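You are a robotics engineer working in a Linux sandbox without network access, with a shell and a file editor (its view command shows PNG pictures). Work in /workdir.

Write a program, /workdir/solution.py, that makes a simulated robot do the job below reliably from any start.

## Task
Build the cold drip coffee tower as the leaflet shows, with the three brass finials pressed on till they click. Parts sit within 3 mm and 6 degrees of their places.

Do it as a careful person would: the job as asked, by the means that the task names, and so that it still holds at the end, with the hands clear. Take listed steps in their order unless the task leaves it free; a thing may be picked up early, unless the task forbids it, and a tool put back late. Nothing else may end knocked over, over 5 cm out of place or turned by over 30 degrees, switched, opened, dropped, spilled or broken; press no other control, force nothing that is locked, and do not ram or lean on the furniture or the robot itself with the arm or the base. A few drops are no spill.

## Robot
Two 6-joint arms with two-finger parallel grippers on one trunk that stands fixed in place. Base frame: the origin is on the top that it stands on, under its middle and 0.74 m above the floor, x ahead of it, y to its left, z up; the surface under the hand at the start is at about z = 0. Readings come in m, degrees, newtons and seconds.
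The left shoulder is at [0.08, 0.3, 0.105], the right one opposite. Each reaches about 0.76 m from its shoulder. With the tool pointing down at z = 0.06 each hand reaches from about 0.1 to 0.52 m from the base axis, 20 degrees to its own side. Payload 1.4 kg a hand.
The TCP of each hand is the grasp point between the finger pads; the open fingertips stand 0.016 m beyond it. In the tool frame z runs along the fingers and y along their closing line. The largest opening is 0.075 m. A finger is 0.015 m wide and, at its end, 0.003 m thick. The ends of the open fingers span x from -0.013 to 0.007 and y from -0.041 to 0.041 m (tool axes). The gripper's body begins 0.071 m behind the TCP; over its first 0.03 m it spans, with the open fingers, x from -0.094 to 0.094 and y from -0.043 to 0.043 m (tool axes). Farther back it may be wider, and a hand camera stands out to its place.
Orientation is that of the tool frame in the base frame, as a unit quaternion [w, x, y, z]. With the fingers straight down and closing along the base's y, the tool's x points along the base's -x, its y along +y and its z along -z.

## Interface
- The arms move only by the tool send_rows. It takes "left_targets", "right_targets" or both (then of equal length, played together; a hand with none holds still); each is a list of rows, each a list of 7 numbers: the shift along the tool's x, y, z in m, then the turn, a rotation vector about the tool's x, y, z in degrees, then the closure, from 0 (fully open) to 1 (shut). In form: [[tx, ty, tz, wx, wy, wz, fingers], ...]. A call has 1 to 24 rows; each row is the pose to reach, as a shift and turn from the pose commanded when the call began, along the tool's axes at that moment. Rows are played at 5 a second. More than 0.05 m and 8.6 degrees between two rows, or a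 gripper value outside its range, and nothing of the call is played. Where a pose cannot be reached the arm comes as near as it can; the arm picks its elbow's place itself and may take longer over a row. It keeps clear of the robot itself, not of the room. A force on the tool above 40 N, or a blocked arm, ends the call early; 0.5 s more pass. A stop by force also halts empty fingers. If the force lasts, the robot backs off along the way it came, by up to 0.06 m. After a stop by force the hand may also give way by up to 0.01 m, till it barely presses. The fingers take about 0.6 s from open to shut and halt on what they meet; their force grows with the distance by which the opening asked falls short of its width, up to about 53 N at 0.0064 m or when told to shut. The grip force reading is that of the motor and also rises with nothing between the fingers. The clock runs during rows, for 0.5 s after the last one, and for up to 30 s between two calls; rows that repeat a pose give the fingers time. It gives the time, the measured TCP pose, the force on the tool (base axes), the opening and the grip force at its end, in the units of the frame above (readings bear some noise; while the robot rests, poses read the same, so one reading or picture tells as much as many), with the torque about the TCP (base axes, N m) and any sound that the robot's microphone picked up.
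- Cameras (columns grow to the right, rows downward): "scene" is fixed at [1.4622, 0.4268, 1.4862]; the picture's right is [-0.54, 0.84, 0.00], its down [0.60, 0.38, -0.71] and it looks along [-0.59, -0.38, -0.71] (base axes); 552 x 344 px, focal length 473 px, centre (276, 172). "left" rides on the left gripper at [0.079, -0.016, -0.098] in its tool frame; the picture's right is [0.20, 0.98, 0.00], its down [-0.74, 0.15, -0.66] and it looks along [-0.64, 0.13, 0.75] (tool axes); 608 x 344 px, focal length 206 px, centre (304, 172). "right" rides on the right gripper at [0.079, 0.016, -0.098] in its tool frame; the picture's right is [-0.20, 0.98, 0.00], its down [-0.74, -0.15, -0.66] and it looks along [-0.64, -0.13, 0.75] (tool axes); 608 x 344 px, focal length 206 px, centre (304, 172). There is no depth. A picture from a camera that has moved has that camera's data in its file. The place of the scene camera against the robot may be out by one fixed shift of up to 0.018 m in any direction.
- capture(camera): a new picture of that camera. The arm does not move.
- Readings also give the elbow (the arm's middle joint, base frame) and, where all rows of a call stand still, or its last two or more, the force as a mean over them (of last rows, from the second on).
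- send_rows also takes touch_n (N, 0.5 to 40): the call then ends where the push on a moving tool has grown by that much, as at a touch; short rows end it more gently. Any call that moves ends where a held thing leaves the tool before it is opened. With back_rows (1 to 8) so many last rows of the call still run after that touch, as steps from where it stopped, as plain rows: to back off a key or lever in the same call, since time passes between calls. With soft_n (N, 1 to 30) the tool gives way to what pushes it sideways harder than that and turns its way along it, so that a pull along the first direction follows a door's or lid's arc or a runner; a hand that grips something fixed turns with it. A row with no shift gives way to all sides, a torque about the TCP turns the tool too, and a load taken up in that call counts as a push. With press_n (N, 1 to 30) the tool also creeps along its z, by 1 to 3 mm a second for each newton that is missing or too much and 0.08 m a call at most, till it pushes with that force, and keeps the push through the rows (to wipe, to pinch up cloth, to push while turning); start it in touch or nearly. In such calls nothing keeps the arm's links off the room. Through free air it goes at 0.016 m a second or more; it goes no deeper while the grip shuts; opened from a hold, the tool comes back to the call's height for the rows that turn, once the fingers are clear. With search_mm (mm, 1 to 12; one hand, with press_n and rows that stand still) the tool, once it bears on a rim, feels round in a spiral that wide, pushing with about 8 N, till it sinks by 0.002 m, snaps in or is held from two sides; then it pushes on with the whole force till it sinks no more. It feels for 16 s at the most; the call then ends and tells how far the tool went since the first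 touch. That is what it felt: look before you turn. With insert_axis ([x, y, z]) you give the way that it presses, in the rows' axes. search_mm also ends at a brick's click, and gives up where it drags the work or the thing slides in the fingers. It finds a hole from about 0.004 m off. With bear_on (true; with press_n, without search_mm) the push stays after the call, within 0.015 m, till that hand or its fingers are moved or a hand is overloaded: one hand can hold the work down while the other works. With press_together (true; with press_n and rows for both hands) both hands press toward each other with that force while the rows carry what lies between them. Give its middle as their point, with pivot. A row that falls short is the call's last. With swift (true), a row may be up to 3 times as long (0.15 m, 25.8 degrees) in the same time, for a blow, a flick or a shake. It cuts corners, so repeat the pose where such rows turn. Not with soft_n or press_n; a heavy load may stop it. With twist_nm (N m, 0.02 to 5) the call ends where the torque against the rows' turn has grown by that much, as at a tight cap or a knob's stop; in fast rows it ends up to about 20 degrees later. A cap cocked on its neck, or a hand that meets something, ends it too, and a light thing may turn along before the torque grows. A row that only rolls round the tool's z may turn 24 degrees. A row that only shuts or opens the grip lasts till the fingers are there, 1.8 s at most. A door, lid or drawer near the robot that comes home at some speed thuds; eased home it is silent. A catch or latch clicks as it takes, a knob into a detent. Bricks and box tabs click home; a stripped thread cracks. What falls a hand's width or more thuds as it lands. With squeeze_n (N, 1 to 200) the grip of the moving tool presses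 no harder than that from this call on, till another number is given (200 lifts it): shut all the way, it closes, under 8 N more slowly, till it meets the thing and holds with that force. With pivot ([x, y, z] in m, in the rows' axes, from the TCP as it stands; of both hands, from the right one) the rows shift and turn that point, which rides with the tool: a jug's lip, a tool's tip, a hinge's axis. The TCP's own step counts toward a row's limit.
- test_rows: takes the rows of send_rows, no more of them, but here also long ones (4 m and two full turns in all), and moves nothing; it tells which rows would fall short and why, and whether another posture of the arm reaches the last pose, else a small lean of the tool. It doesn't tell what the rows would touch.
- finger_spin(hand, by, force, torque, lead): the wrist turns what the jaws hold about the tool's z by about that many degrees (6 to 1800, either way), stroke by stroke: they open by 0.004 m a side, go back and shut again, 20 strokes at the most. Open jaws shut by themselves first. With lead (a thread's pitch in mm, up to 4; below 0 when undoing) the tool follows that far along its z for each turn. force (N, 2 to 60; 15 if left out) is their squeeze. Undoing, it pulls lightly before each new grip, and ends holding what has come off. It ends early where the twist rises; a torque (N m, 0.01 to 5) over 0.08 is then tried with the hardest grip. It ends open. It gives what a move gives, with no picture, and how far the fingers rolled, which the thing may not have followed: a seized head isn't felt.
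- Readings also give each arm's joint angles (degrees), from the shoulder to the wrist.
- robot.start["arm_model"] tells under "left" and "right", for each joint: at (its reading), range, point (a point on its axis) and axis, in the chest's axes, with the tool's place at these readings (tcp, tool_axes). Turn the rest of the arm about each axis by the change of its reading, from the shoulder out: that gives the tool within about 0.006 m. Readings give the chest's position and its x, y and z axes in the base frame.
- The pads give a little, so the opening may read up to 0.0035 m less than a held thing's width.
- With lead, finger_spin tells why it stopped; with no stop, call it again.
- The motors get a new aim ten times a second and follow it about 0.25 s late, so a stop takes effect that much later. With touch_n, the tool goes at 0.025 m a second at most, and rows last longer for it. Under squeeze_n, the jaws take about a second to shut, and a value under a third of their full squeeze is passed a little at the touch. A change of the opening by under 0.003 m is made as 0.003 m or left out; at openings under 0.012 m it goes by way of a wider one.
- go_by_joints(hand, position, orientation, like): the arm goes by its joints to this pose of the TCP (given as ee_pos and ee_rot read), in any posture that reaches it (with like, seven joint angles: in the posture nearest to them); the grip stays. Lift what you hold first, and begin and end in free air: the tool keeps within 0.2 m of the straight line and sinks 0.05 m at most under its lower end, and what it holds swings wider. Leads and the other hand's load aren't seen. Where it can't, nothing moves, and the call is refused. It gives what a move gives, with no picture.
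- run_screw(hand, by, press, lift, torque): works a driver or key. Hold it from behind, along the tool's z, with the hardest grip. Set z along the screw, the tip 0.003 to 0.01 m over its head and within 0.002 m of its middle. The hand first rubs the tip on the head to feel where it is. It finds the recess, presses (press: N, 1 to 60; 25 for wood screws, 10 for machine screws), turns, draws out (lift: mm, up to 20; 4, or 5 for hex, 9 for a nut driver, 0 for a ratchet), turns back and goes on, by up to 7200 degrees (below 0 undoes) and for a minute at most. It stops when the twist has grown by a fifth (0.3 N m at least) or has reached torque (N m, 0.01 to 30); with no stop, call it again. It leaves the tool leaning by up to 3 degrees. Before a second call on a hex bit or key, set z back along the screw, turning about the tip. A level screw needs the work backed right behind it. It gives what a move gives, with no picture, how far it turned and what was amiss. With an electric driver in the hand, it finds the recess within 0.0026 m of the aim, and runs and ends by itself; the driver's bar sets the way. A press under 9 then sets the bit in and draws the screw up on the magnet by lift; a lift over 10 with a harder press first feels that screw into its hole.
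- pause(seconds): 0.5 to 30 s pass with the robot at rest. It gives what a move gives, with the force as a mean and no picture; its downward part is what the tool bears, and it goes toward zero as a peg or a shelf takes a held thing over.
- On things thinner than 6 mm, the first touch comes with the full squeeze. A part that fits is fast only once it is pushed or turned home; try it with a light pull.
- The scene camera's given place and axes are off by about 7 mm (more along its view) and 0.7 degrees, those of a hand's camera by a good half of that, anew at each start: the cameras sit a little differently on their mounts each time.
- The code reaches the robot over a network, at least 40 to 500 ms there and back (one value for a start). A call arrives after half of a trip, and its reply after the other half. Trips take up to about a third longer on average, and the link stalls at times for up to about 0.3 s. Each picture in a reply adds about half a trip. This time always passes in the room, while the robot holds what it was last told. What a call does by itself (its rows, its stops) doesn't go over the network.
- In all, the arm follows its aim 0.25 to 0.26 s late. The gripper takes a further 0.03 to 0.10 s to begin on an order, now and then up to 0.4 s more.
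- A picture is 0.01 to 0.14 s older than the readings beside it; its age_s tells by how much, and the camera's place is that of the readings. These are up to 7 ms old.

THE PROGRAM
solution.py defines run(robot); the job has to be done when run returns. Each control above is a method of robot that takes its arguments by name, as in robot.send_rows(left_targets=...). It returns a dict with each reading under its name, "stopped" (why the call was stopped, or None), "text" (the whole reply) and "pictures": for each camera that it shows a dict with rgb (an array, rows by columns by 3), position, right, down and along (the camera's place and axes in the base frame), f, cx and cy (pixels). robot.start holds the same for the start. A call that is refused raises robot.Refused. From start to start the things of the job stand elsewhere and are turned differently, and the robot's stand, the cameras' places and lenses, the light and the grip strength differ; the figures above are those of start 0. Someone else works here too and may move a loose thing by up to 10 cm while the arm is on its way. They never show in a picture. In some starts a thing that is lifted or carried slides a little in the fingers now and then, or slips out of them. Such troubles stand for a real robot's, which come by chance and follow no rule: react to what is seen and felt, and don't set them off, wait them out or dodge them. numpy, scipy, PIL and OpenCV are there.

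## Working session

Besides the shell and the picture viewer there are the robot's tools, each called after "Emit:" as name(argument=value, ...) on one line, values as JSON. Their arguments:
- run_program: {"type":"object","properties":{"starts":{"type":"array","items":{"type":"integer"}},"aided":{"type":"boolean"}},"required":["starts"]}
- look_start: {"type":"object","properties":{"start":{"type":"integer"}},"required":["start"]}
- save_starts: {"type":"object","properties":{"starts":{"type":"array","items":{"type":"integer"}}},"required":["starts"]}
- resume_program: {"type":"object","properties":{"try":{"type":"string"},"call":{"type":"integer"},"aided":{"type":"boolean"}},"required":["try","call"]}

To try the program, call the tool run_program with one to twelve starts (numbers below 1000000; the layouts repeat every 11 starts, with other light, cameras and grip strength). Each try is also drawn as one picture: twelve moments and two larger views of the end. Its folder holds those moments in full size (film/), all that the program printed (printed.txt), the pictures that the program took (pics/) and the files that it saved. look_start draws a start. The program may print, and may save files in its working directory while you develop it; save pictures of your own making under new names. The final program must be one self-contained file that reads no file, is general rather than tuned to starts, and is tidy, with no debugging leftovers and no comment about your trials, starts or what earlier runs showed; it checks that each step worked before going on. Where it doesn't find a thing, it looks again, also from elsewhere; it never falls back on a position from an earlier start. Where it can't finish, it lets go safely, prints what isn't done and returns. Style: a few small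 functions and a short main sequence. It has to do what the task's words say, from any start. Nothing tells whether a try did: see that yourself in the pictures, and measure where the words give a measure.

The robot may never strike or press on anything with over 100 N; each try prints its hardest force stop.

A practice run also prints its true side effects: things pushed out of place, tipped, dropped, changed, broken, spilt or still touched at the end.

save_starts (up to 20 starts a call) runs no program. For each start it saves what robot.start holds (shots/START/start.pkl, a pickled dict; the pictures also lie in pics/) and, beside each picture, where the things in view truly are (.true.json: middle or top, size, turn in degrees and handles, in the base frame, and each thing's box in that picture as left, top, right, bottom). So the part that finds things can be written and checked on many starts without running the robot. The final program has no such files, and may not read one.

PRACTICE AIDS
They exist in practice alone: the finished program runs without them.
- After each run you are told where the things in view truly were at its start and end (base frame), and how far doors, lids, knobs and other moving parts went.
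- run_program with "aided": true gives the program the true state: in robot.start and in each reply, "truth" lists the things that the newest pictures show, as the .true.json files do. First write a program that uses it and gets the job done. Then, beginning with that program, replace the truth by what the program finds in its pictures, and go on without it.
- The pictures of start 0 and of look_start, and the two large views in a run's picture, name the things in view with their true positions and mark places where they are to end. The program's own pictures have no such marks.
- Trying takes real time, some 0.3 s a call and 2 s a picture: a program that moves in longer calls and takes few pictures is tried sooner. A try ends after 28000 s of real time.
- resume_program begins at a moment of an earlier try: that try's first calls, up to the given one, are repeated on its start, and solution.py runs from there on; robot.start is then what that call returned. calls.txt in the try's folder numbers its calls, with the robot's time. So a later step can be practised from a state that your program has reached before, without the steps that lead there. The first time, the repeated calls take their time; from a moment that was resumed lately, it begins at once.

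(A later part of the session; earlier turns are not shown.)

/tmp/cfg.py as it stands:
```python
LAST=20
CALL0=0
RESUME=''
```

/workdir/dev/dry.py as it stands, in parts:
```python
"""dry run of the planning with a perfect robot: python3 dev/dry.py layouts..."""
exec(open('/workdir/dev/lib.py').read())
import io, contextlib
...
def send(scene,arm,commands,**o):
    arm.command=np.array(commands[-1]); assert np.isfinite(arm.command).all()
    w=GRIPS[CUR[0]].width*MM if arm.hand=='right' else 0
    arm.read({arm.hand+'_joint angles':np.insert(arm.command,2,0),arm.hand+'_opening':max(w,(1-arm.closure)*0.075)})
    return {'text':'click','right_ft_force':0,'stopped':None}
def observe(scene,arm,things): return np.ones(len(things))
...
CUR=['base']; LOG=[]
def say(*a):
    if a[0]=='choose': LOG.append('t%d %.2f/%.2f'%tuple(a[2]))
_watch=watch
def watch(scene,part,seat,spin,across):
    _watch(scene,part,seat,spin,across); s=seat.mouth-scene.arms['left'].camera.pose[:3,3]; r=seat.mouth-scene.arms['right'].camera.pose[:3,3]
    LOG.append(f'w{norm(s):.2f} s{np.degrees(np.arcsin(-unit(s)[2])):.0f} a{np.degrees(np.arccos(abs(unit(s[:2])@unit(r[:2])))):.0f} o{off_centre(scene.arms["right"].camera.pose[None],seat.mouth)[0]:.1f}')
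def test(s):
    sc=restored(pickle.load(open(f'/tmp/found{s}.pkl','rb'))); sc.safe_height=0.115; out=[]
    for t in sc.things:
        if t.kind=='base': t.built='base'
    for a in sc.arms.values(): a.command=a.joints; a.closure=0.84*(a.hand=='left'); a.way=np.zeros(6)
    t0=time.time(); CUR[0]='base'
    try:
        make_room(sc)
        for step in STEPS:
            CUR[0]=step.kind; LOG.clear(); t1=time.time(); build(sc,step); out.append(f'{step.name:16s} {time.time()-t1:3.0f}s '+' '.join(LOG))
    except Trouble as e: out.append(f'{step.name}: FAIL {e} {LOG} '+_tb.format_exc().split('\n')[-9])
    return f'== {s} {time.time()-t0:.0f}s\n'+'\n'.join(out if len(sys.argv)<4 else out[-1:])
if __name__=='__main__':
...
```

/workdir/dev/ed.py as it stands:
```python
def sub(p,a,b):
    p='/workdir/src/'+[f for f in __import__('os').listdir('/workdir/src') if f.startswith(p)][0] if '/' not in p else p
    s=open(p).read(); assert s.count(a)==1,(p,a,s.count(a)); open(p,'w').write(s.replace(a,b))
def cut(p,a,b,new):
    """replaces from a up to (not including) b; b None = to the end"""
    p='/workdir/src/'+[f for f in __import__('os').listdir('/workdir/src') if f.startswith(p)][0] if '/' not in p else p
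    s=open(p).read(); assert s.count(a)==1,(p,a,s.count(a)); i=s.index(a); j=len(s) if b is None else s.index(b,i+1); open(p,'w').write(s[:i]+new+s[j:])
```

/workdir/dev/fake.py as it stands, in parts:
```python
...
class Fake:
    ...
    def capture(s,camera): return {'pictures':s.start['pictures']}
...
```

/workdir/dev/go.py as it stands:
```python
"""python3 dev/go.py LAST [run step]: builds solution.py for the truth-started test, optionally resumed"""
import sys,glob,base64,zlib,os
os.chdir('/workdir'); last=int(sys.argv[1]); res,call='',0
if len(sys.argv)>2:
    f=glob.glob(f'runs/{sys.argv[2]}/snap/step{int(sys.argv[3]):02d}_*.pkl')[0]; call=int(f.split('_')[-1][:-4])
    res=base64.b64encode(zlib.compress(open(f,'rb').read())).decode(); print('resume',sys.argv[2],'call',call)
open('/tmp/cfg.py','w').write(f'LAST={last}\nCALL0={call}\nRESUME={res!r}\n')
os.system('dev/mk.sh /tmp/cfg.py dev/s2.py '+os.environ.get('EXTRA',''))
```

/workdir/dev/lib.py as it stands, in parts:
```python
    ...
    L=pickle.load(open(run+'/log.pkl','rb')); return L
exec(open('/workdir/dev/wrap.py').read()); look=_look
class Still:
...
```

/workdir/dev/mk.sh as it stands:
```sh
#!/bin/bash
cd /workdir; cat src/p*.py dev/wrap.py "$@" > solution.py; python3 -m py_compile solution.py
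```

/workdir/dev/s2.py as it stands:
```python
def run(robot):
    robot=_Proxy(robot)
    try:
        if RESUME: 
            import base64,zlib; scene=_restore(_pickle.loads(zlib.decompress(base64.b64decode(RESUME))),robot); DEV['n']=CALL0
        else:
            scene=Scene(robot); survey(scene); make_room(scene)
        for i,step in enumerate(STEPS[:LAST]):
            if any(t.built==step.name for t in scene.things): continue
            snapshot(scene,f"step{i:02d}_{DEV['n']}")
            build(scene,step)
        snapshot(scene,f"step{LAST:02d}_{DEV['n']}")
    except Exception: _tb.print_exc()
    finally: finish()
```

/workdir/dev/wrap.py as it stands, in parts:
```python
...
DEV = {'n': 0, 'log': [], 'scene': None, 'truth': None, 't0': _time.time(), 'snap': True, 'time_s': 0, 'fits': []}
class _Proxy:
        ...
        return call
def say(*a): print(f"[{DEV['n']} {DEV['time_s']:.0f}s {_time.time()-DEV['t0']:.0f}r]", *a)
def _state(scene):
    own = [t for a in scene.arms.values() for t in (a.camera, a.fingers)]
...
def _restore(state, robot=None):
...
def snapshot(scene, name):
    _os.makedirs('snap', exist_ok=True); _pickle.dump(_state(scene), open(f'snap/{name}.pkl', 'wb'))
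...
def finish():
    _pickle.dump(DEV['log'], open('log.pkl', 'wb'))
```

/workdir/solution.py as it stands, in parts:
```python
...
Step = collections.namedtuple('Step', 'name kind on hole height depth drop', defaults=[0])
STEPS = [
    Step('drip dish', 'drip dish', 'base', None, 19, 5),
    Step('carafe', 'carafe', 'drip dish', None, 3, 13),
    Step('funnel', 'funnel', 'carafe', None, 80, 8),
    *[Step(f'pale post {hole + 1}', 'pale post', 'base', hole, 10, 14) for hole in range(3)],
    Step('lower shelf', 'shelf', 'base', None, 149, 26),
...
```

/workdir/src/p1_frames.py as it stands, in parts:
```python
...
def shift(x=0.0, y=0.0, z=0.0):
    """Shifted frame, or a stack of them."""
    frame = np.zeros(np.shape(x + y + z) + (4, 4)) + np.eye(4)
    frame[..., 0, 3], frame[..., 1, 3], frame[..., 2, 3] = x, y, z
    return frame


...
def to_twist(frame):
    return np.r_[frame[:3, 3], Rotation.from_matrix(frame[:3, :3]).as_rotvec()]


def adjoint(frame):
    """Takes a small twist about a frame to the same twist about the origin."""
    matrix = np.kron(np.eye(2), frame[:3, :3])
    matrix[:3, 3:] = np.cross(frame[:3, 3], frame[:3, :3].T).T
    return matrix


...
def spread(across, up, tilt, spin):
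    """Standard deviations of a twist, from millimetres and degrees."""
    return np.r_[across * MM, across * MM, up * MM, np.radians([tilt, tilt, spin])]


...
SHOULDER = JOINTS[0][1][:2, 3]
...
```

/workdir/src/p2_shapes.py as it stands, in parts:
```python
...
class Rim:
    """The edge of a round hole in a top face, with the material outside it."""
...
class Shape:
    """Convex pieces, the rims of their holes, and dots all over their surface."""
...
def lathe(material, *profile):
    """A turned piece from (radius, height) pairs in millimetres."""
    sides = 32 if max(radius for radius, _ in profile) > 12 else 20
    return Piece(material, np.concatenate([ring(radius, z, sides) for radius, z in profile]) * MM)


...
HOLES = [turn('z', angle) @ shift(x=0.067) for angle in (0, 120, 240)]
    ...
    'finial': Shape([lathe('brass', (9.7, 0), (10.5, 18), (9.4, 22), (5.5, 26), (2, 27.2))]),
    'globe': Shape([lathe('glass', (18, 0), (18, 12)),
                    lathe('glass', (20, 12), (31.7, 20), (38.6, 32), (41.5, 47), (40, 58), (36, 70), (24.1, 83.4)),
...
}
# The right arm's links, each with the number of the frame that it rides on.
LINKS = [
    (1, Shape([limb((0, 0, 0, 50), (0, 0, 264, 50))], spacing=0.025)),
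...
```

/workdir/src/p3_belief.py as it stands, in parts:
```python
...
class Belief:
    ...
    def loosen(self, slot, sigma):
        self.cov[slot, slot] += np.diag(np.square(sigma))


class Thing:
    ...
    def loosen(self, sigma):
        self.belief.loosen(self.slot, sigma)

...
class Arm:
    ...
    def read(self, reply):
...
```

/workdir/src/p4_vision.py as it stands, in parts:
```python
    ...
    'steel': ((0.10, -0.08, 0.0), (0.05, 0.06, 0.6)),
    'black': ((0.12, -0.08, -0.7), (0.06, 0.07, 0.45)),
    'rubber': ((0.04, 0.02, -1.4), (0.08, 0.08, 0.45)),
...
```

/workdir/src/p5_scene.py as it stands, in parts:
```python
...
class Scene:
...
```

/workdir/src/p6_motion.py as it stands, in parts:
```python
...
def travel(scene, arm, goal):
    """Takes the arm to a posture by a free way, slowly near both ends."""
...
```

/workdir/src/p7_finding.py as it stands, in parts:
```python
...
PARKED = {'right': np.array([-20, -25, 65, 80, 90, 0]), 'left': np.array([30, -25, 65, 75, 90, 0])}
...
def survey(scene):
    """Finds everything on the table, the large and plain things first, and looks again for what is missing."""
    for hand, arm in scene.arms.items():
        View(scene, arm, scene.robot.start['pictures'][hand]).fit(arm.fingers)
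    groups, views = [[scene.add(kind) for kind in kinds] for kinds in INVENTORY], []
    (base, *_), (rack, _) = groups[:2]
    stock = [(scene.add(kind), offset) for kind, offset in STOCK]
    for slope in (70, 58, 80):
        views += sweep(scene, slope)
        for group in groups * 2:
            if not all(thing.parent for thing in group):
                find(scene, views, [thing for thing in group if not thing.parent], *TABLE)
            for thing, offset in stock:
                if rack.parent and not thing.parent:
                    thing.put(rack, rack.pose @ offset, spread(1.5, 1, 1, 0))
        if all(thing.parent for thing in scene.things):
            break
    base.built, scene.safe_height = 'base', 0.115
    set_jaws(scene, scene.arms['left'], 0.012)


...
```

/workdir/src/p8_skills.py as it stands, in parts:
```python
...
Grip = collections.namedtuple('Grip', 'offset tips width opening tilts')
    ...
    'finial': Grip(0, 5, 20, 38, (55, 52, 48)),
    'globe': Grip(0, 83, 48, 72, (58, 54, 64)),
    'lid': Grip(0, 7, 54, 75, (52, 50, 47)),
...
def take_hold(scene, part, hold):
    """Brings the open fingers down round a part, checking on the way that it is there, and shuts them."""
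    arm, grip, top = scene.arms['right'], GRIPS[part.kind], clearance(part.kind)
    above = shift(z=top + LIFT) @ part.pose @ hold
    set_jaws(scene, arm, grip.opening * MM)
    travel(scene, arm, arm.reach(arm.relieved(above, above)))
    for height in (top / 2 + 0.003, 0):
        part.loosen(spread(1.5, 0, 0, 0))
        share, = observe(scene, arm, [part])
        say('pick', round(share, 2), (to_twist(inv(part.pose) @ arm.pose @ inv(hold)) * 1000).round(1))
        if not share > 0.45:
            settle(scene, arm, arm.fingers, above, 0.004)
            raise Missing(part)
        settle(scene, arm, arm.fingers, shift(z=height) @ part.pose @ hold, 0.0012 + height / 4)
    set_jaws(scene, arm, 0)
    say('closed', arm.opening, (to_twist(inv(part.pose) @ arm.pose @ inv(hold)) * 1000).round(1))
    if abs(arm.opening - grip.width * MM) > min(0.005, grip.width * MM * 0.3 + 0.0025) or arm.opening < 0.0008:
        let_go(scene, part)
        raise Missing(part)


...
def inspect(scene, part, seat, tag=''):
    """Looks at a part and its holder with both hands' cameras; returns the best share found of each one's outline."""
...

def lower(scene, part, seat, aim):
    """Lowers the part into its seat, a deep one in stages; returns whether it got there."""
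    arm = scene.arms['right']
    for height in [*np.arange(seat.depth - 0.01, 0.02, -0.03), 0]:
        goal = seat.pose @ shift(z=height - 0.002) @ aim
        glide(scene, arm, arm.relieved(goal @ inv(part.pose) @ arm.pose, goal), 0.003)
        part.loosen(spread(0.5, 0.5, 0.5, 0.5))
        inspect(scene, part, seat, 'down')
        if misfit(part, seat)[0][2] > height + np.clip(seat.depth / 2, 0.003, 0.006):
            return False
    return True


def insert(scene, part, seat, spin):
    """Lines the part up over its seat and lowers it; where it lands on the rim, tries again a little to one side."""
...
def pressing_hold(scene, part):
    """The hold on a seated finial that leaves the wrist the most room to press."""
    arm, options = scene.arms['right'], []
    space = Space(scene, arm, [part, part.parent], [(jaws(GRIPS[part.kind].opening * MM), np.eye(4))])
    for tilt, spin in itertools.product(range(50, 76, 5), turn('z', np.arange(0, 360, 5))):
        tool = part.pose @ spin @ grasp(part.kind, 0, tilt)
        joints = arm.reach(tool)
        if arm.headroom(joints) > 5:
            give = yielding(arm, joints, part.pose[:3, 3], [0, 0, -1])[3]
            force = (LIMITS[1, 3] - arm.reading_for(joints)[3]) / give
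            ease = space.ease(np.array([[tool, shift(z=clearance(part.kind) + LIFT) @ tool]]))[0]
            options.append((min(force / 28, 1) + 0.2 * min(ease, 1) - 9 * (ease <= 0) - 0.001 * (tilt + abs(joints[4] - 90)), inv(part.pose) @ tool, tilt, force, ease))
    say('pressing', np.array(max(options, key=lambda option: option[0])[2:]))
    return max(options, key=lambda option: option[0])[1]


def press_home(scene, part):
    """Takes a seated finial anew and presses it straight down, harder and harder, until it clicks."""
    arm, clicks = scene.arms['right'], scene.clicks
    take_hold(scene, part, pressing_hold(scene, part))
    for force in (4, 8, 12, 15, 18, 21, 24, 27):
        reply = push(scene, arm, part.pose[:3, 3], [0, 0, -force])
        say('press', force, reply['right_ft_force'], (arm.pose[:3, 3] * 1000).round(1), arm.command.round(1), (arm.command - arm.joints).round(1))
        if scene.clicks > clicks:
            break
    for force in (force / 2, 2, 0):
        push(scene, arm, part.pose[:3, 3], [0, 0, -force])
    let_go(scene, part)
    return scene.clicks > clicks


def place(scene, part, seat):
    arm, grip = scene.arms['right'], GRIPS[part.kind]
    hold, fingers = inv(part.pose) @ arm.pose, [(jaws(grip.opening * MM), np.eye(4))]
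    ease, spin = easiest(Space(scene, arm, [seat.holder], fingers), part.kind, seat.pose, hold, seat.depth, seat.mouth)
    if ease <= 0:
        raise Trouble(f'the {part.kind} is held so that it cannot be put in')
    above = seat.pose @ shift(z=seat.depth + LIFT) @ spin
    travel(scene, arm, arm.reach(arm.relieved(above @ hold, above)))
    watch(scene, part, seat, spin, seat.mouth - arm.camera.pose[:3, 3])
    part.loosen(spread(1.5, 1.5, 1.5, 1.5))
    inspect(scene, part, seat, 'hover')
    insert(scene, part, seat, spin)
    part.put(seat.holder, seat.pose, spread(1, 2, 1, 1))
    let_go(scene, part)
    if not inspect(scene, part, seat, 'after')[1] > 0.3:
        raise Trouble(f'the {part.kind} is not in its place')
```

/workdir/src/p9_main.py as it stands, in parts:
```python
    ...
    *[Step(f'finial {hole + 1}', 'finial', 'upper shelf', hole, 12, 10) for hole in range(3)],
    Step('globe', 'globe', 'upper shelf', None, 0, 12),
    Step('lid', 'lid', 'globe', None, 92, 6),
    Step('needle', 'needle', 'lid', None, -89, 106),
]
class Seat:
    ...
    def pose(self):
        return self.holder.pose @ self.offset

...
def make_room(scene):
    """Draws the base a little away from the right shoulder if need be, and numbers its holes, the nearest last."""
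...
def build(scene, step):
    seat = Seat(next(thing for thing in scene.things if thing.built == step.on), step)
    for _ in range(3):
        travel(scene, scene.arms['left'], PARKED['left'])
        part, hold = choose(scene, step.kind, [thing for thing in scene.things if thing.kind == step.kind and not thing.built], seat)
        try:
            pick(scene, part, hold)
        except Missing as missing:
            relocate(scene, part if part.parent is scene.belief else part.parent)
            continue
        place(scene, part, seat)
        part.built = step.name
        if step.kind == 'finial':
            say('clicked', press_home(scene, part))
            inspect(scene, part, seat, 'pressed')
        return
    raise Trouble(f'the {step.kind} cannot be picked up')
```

View /workdir/v/a.png

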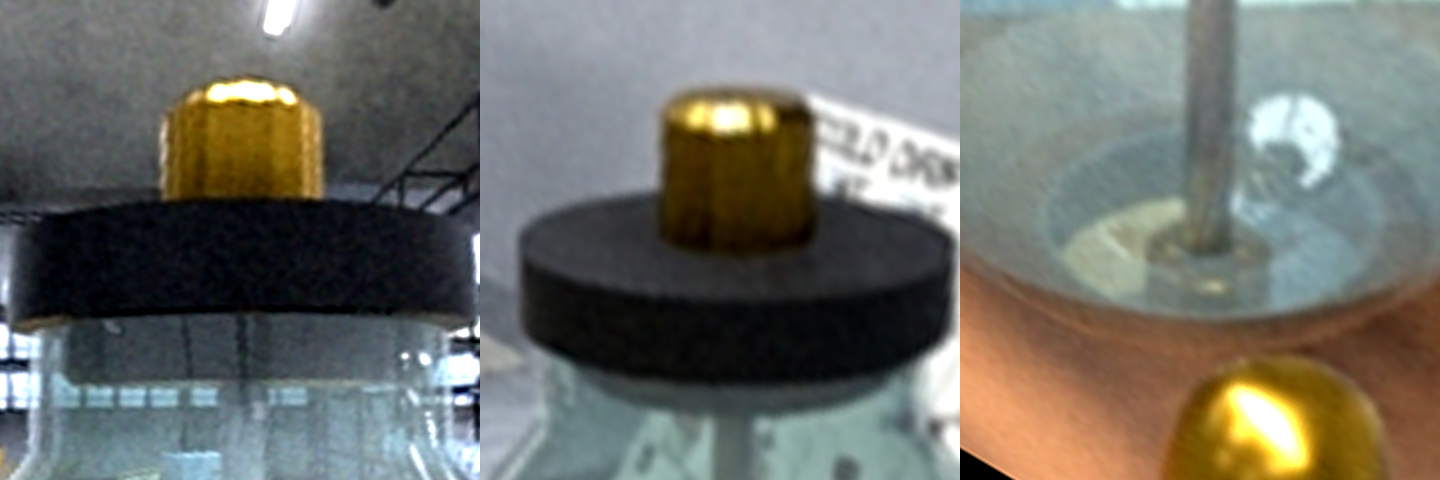

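```bash
cd /workdir; export OMP_NUM_THREADS=1 OPENBLAS_NUM_THREADS=1; cat > /tmp/e.py <<'E'
import sys; sys.path.insert(0,'/workdir/dev')
from ed import *
cut('p2',"    'globe': Shape(","}\n# The right",'''    'globe': Shape([lathe('glass', (19.6, 0), (19.6, 16)),
                    lathe('glass', (22, 16), (32.5, 24), (38.9, 34), (41.5, 47.7), (40, 58), (36.1, 70), (24.2, 84.7)),
                    lathe('glass', (24.2, 84.7), (24.3, 98))]),
    'lid': Shape([lathe('black', (20, 0), (21.8, 2), (21.8, 6)), lathe('black', (27, 6), (27, 17))],
                 [Rim('black', 0.004, 0.017)]),
    'needle': Shape([lathe('steel', (0.5, 0), (2.9, 7), (2.9, 104)), lathe('brass', (9.6, 104), (9.6, 119), (5, 122))]),
''')
sub('p4',"'black': ((0.12, -0.08, -0.7), (0.06, 0.07, 0.45)),","'black': ((0.09, -0.06, -1.0), (0.07, 0.07, 0.55)),")
sub('p9',"Step('globe', 'globe', 'upper shelf', None, 0, 12)","Step('globe', 'globe', 'upper shelf', None, -4, 16)")
sub('p9',"Step('needle', 'needle', 'lid', None, -89, 106)","Step('needle', 'needle', 'lid', None, -87, 104)")
sub('p8',"'globe': Grip(0, 83, 48, 72,","'globe': Grip(0, 84, 48, 72,")
sub('p8',"        part.loosen(spread(1.5, 0, 0, 0))\n","        part.loosen(spread(0.5 if part.built else 1.5, 0, 0, 0))\n")
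sub('p8','''def lower(''','''def doubt(part, seat):
    """The level direction in which the part's foot is least surely known against its seat, times that spread."""
    effect = (adjoint(inv(shift(*part.pose[:3, 3]))) @ (part.jacobian - seat.holder.jacobian))[:2]
    variance, axes = np.linalg.eigh(effect @ part.belief.cov @ effect.T)
    return axes[:, 1] * np.sqrt(variance[1])


def lower(''')
sub('p8',"""    inspect(scene, part, seat, 'hover')
""","""    inspect(scene, part, seat, 'hover')
    if norm(doubt(part, seat)) > 0.001:
        watch(scene, part, seat, spin, doubt(part, seat))
        inspect(scene, part, seat, 'hover2')
""")
sub('p9',"""            inspect(scene, part, seat, 'pressed')
""","")
sub('p8',"for force in (4, 8, 12, 15, 18, 21, 24, 27):","for force in (5, 10, 14, 17, 20, 23, 26):")
sub('p8',"min(force / 28, 1)","min(force / 26, 1)")
cut('/workdir/dev/dry.py',"    return {'text'","CUR=[",'''    scene.clicks+=1
    return {'text':'click','right_ft_force':0,'stopped':None}
def observe(scene,arm,things): return np.ones(len(things))
''')
sub('/workdir/dev/dry.py',"""tuple(a[2]))
""","""tuple(a[2]))
    if a[0]=='pressing': LOG.append('P t%d F%.0f e%.2f'%tuple(a[1]))
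    if a[0]=='drag': LOG.append(f'drag {a[1]:.2f} {norm(a[3][:3])*1000:.0f}mm {np.degrees(a[3][5]):.0f}deg')
""")
sub('/workdir/dev/dry.py',"""    arm.read({arm.hand+'_joint angles':np.insert(arm.command,2,0),arm.hand+'_opening':max(w,(1-arm.closure)*0.075)})""","""    arm.read({arm.hand+'_joint angles':np.insert(arm.command,2,0),arm.hand+'_opening':max(w,(1-arm.closure)*0.075),'right_ft_force':0})""")
sub('/workdir/dev/dry.py',"""        make_room(sc)
""","""        step=STEPS[0]; LOG.clear(); make_room(sc); b=[t for t in sc.things if t.kind=='base'][0]
        out.append(f'{LOG} centre {norm(b.pose[:2,3]-SHOULDER):.3f} hole {norm((b.pose@HOLES[2])[:2,3]-SHOULDER):.3f}')
""")
sub('/workdir/dev/dry.py',"out if len(sys.argv)<4 else out[-1:]","out if len(sys.argv)<4 else [o for o in out if o.startswith(('[','dark post 3','finial 3','needle')) or 'FAIL' in o]")
sub('/workdir/dev/dry.py',"    t0=time.time(); CUR[0]='base'","    for t in sc.things:\n        if t.kind=='leaflet' and t.known: out.append(f'[leaflet {t.pose[:2,3]} {np.degrees(np.arctan2(t.pose[1,0],t.pose[0,0])):.0f}]')\n        if t.kind=='leaflet' and s==0: t.parent=None\n    t0=time.time(); CUR[0]='base'")
E
python3 /tmp/e.py; timeout 560 python3 dev/dry.py 0 1 2 3 4 5 6 7 8 9 10 2>&1 | cut -c1-220
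```

```text
== 0 24s
[leaflet [ 0.1028 -0.5142] -15]
['drag 1.26 11mm -24deg'] centre 0.235 hole 0.194
dark post 3        1s t50 1.16/1.07 w0.20 s28 a74 o1.0 w0.22 s27 a79 o1.0
finial 3           1s t48 0.66/1.02 w0.21 s33 a66 o0.2 w0.19 s30 a63 o0.2 P t65 F27 e1.03
needle             1s t80 1.19/0.63 w0.27 s26 a55 o1.8 w0.25 s21 a36 o1.8
== 1 21s
['drag 1.25 38mm -24deg'] centre 0.208 hole 0.164
dark post 3        1s t42 1.05/0.89 w0.25 s26 a80 o0.9 w0.24 s28 a83 o0.9
finial 3           1s t48 0.90/0.88 w0.23 s29 a62 o0.1 w0.21 s27 a59 o0.1 P t70 F27 e0.08
needle             1s t80 1.19/0.58 w0.27 s28 a56 o1.9 w0.25 s18 a32 o1.9
== 2 18s
[leaflet [-0.0144 -0.5824] 5]
['drag 1.00 0mm -20deg'] centre 0.249 hole 0.192
dark post 3        1s t50 1.06/1.10 w0.20 s25 a88 o0.9 w0.21 s28 a54 o0.9
finial 3           1s t48 0.91/1.01 w0.30 s28 a60 o0.4 w0.28 s26 a43 o0.4 P t65 F26 e1.05
needle             1s t80 1.19/0.66 w0.24 s28 a64 o1.8 w0.25 s20 a50 o1.8
== 3 19s
[leaflet [ 0.0126 -0.5049] 10]
['drag 1.30 45mm -0deg'] centre 0.239 hole 0.172
dark post 3        1s t35 1.11/0.88 w0.21 s28 a81 o0.8 w0.24 s18 a55 o0.8
finial 3           2s t48 0.25/0.88 w0.28 s27 a63 o0.2 w0.28 s28 a38 o0.2 P t75 F26 e0.98
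needle             1s t80 1.20/0.64 w0.25 s26 a65 o1.9 w0.22 s-1 a40 o1.9
== 4 19s
[leaflet [ 0.0165 -0.6879] -5]
['drag 1.27 38mm -24deg'] centre 0.237 hole 0.183
dark post 3        1s t50 1.05/1.07 w0.22 s28 a87 o1.0 w0.21 s28 a62 o1.0
finial 3           2s t48 0.90/1.03 w0.19 s28 a56 o0.2 w0.26 s26 a54 o0.2 P t70 F29 e0.73
needle             1s t80 1.20/0.66 w0.24 s-3 a74 o1.9 w0.26 s27 a57 o1.9
multiprocessing.pool.RemoteTraceback: 
"""
Traceback (most recent call last):
  File "/workdir/dev/dry.py", line 35, in test
    CUR[0]=step.kind; LOG.clear(); t1=time.time(); build(sc,step); out.append(f'{step.name:16s} {time.time()-t1:3.0f}s '+' '.join(LOG))
                                                   ~~~~~^^^^^^^^^
  File "/workdir/src/p9_main.py", line 85, in build
    part, hold = choose(scene, step.kind, [thing for thing in scene.things if thing.kind == step.kind and not thing.built], seat)
                 ~~~~~~^^^^^^^^^^^^^^^^^^^^^^^^^^^^^^^^^^^^^^^^^^^^^^^^^^^^^^^^^^^^^^^^^^^^^^^^^^^^^^^^^^^^^^^^^^^^^^^^^^^^^^^^^^
  File "/workdir/src/p8_skills.py", line 66, in choose
    picking, spin = easiest(Space(scene, arm, [part, part.parent], fingers), kind, part.pose, hold, 0.01)
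                                                                                   ^^^^^^^^^
  File "/workdir/src/p3_belief.py", line 54, in pose
    return self.anchor @ self.rest
           ^^^^^^^^^^^
  File "/workdir/src/p3_belief.py", line 50, in anchor
    return self.parent.pose @ self.pivot @ from_twist(self.belief.mean[self.slot])
           ^^^^^^^^^^^^^^^^
AttributeError: 'NoneType' object has no attribute 'pose'
"""

The above exception was the direct cause of the following exception:

Traceback (most recent call last):
  File "/workdir/dev/dry.py", line 41, in <module>
    for r in p.imap(test,[int(a) for a in sys.argv[1:]]): print(r,flush=True)
             ~~~~~~^^^^^^^^^^^^^^^^^^^^^^^^^^^^^^^^^^^^^
AttributeError: 'NoneType' object has no attribute 'pose'
```

```bash
cd /workdir; export OMP_NUM_THREADS=1 OPENBLAS_NUM_THREADS=1; cat > /tmp/e.py <<'E'
import sys; sys.path.insert(0,'/workdir/dev')
from ed import *
sub('p8',"min(force / 26, 1) + 0.2 * min(ease, 1)","min(force / 24, 1) + 0.4 * min(ease, 0.7)")
sub('/workdir/dev/wrap.py','''def say(*a): print(f"[{DEV['n']} {DEV['time_s']:.0f}s {_time.time()-DEV['t0']:.0f}r]", *a)''','''def say(*a):
    with open('say.txt', 'a') as f: print(f"[{DEV['n']} {DEV['time_s']:.0f}s {_time.time()-DEV['t0']:.0f}r]", *a, file=f)''')
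sub('/workdir/dev/wrap.py',"    _pickle.dump(DEV['log'], open('log.pkl', 'wb'))","    _pickle.dump(DEV['log'], open('log.pkl', 'wb')); print('cpu', round(_time.process_time()), 'real', round(_time.time() - DEV['t0']))")
sub('p7',"""        if all(thing.parent for thing in scene.things):
            break
""","""        say('survey', [thing.kind for thing in scene.things if not thing.parent], [(thing.kind, thing.pose[:2, 3].round(3), round(np.degrees(to_twist(thing.pose)[5]))) for thing in groups[1] if thing.parent])
        if all(thing.parent for thing in scene.things):
            break
""")
open('/workdir/dev/s2.py','w').write('''def run(robot):
    robot=_Proxy(robot); step=None
    try:
        if RESUME: 
            import base64,zlib; scene=_restore(_pickle.loads(zlib.decompress(base64.b64decode(RESUME))),robot); DEV['n']=CALL0
        else:
            scene=Scene(robot); survey(scene); snapshot(scene,f"step99_{DEV['n']}")
        if not any(t.built=='drip dish' for t in scene.things): make_room(scene)
        for i,step in enumerate(STEPS[:LAST]):
            if any(t.built==step.name for t in scene.things): continue
            snapshot(scene,f"step{i:02d}_{DEV['n']}"); say('STEP',step.name)
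            build(scene,step)
        snapshot(scene,f"step{LAST:02d}_{DEV['n']}")
        for hand,arm in scene.arms.items(): travel(scene,arm,PARKED[hand])
        print('done; clicks',scene.clicks)
    except Exception as e: say(_tb.format_exc()); print('FAILED',step and step.name,repr(e)[:200])
    finally: robot.capture(camera='scene'); finish()
''')
E
python3 /tmp/e.py; python3 dev/go.py 20
```

```text
(no output)
```

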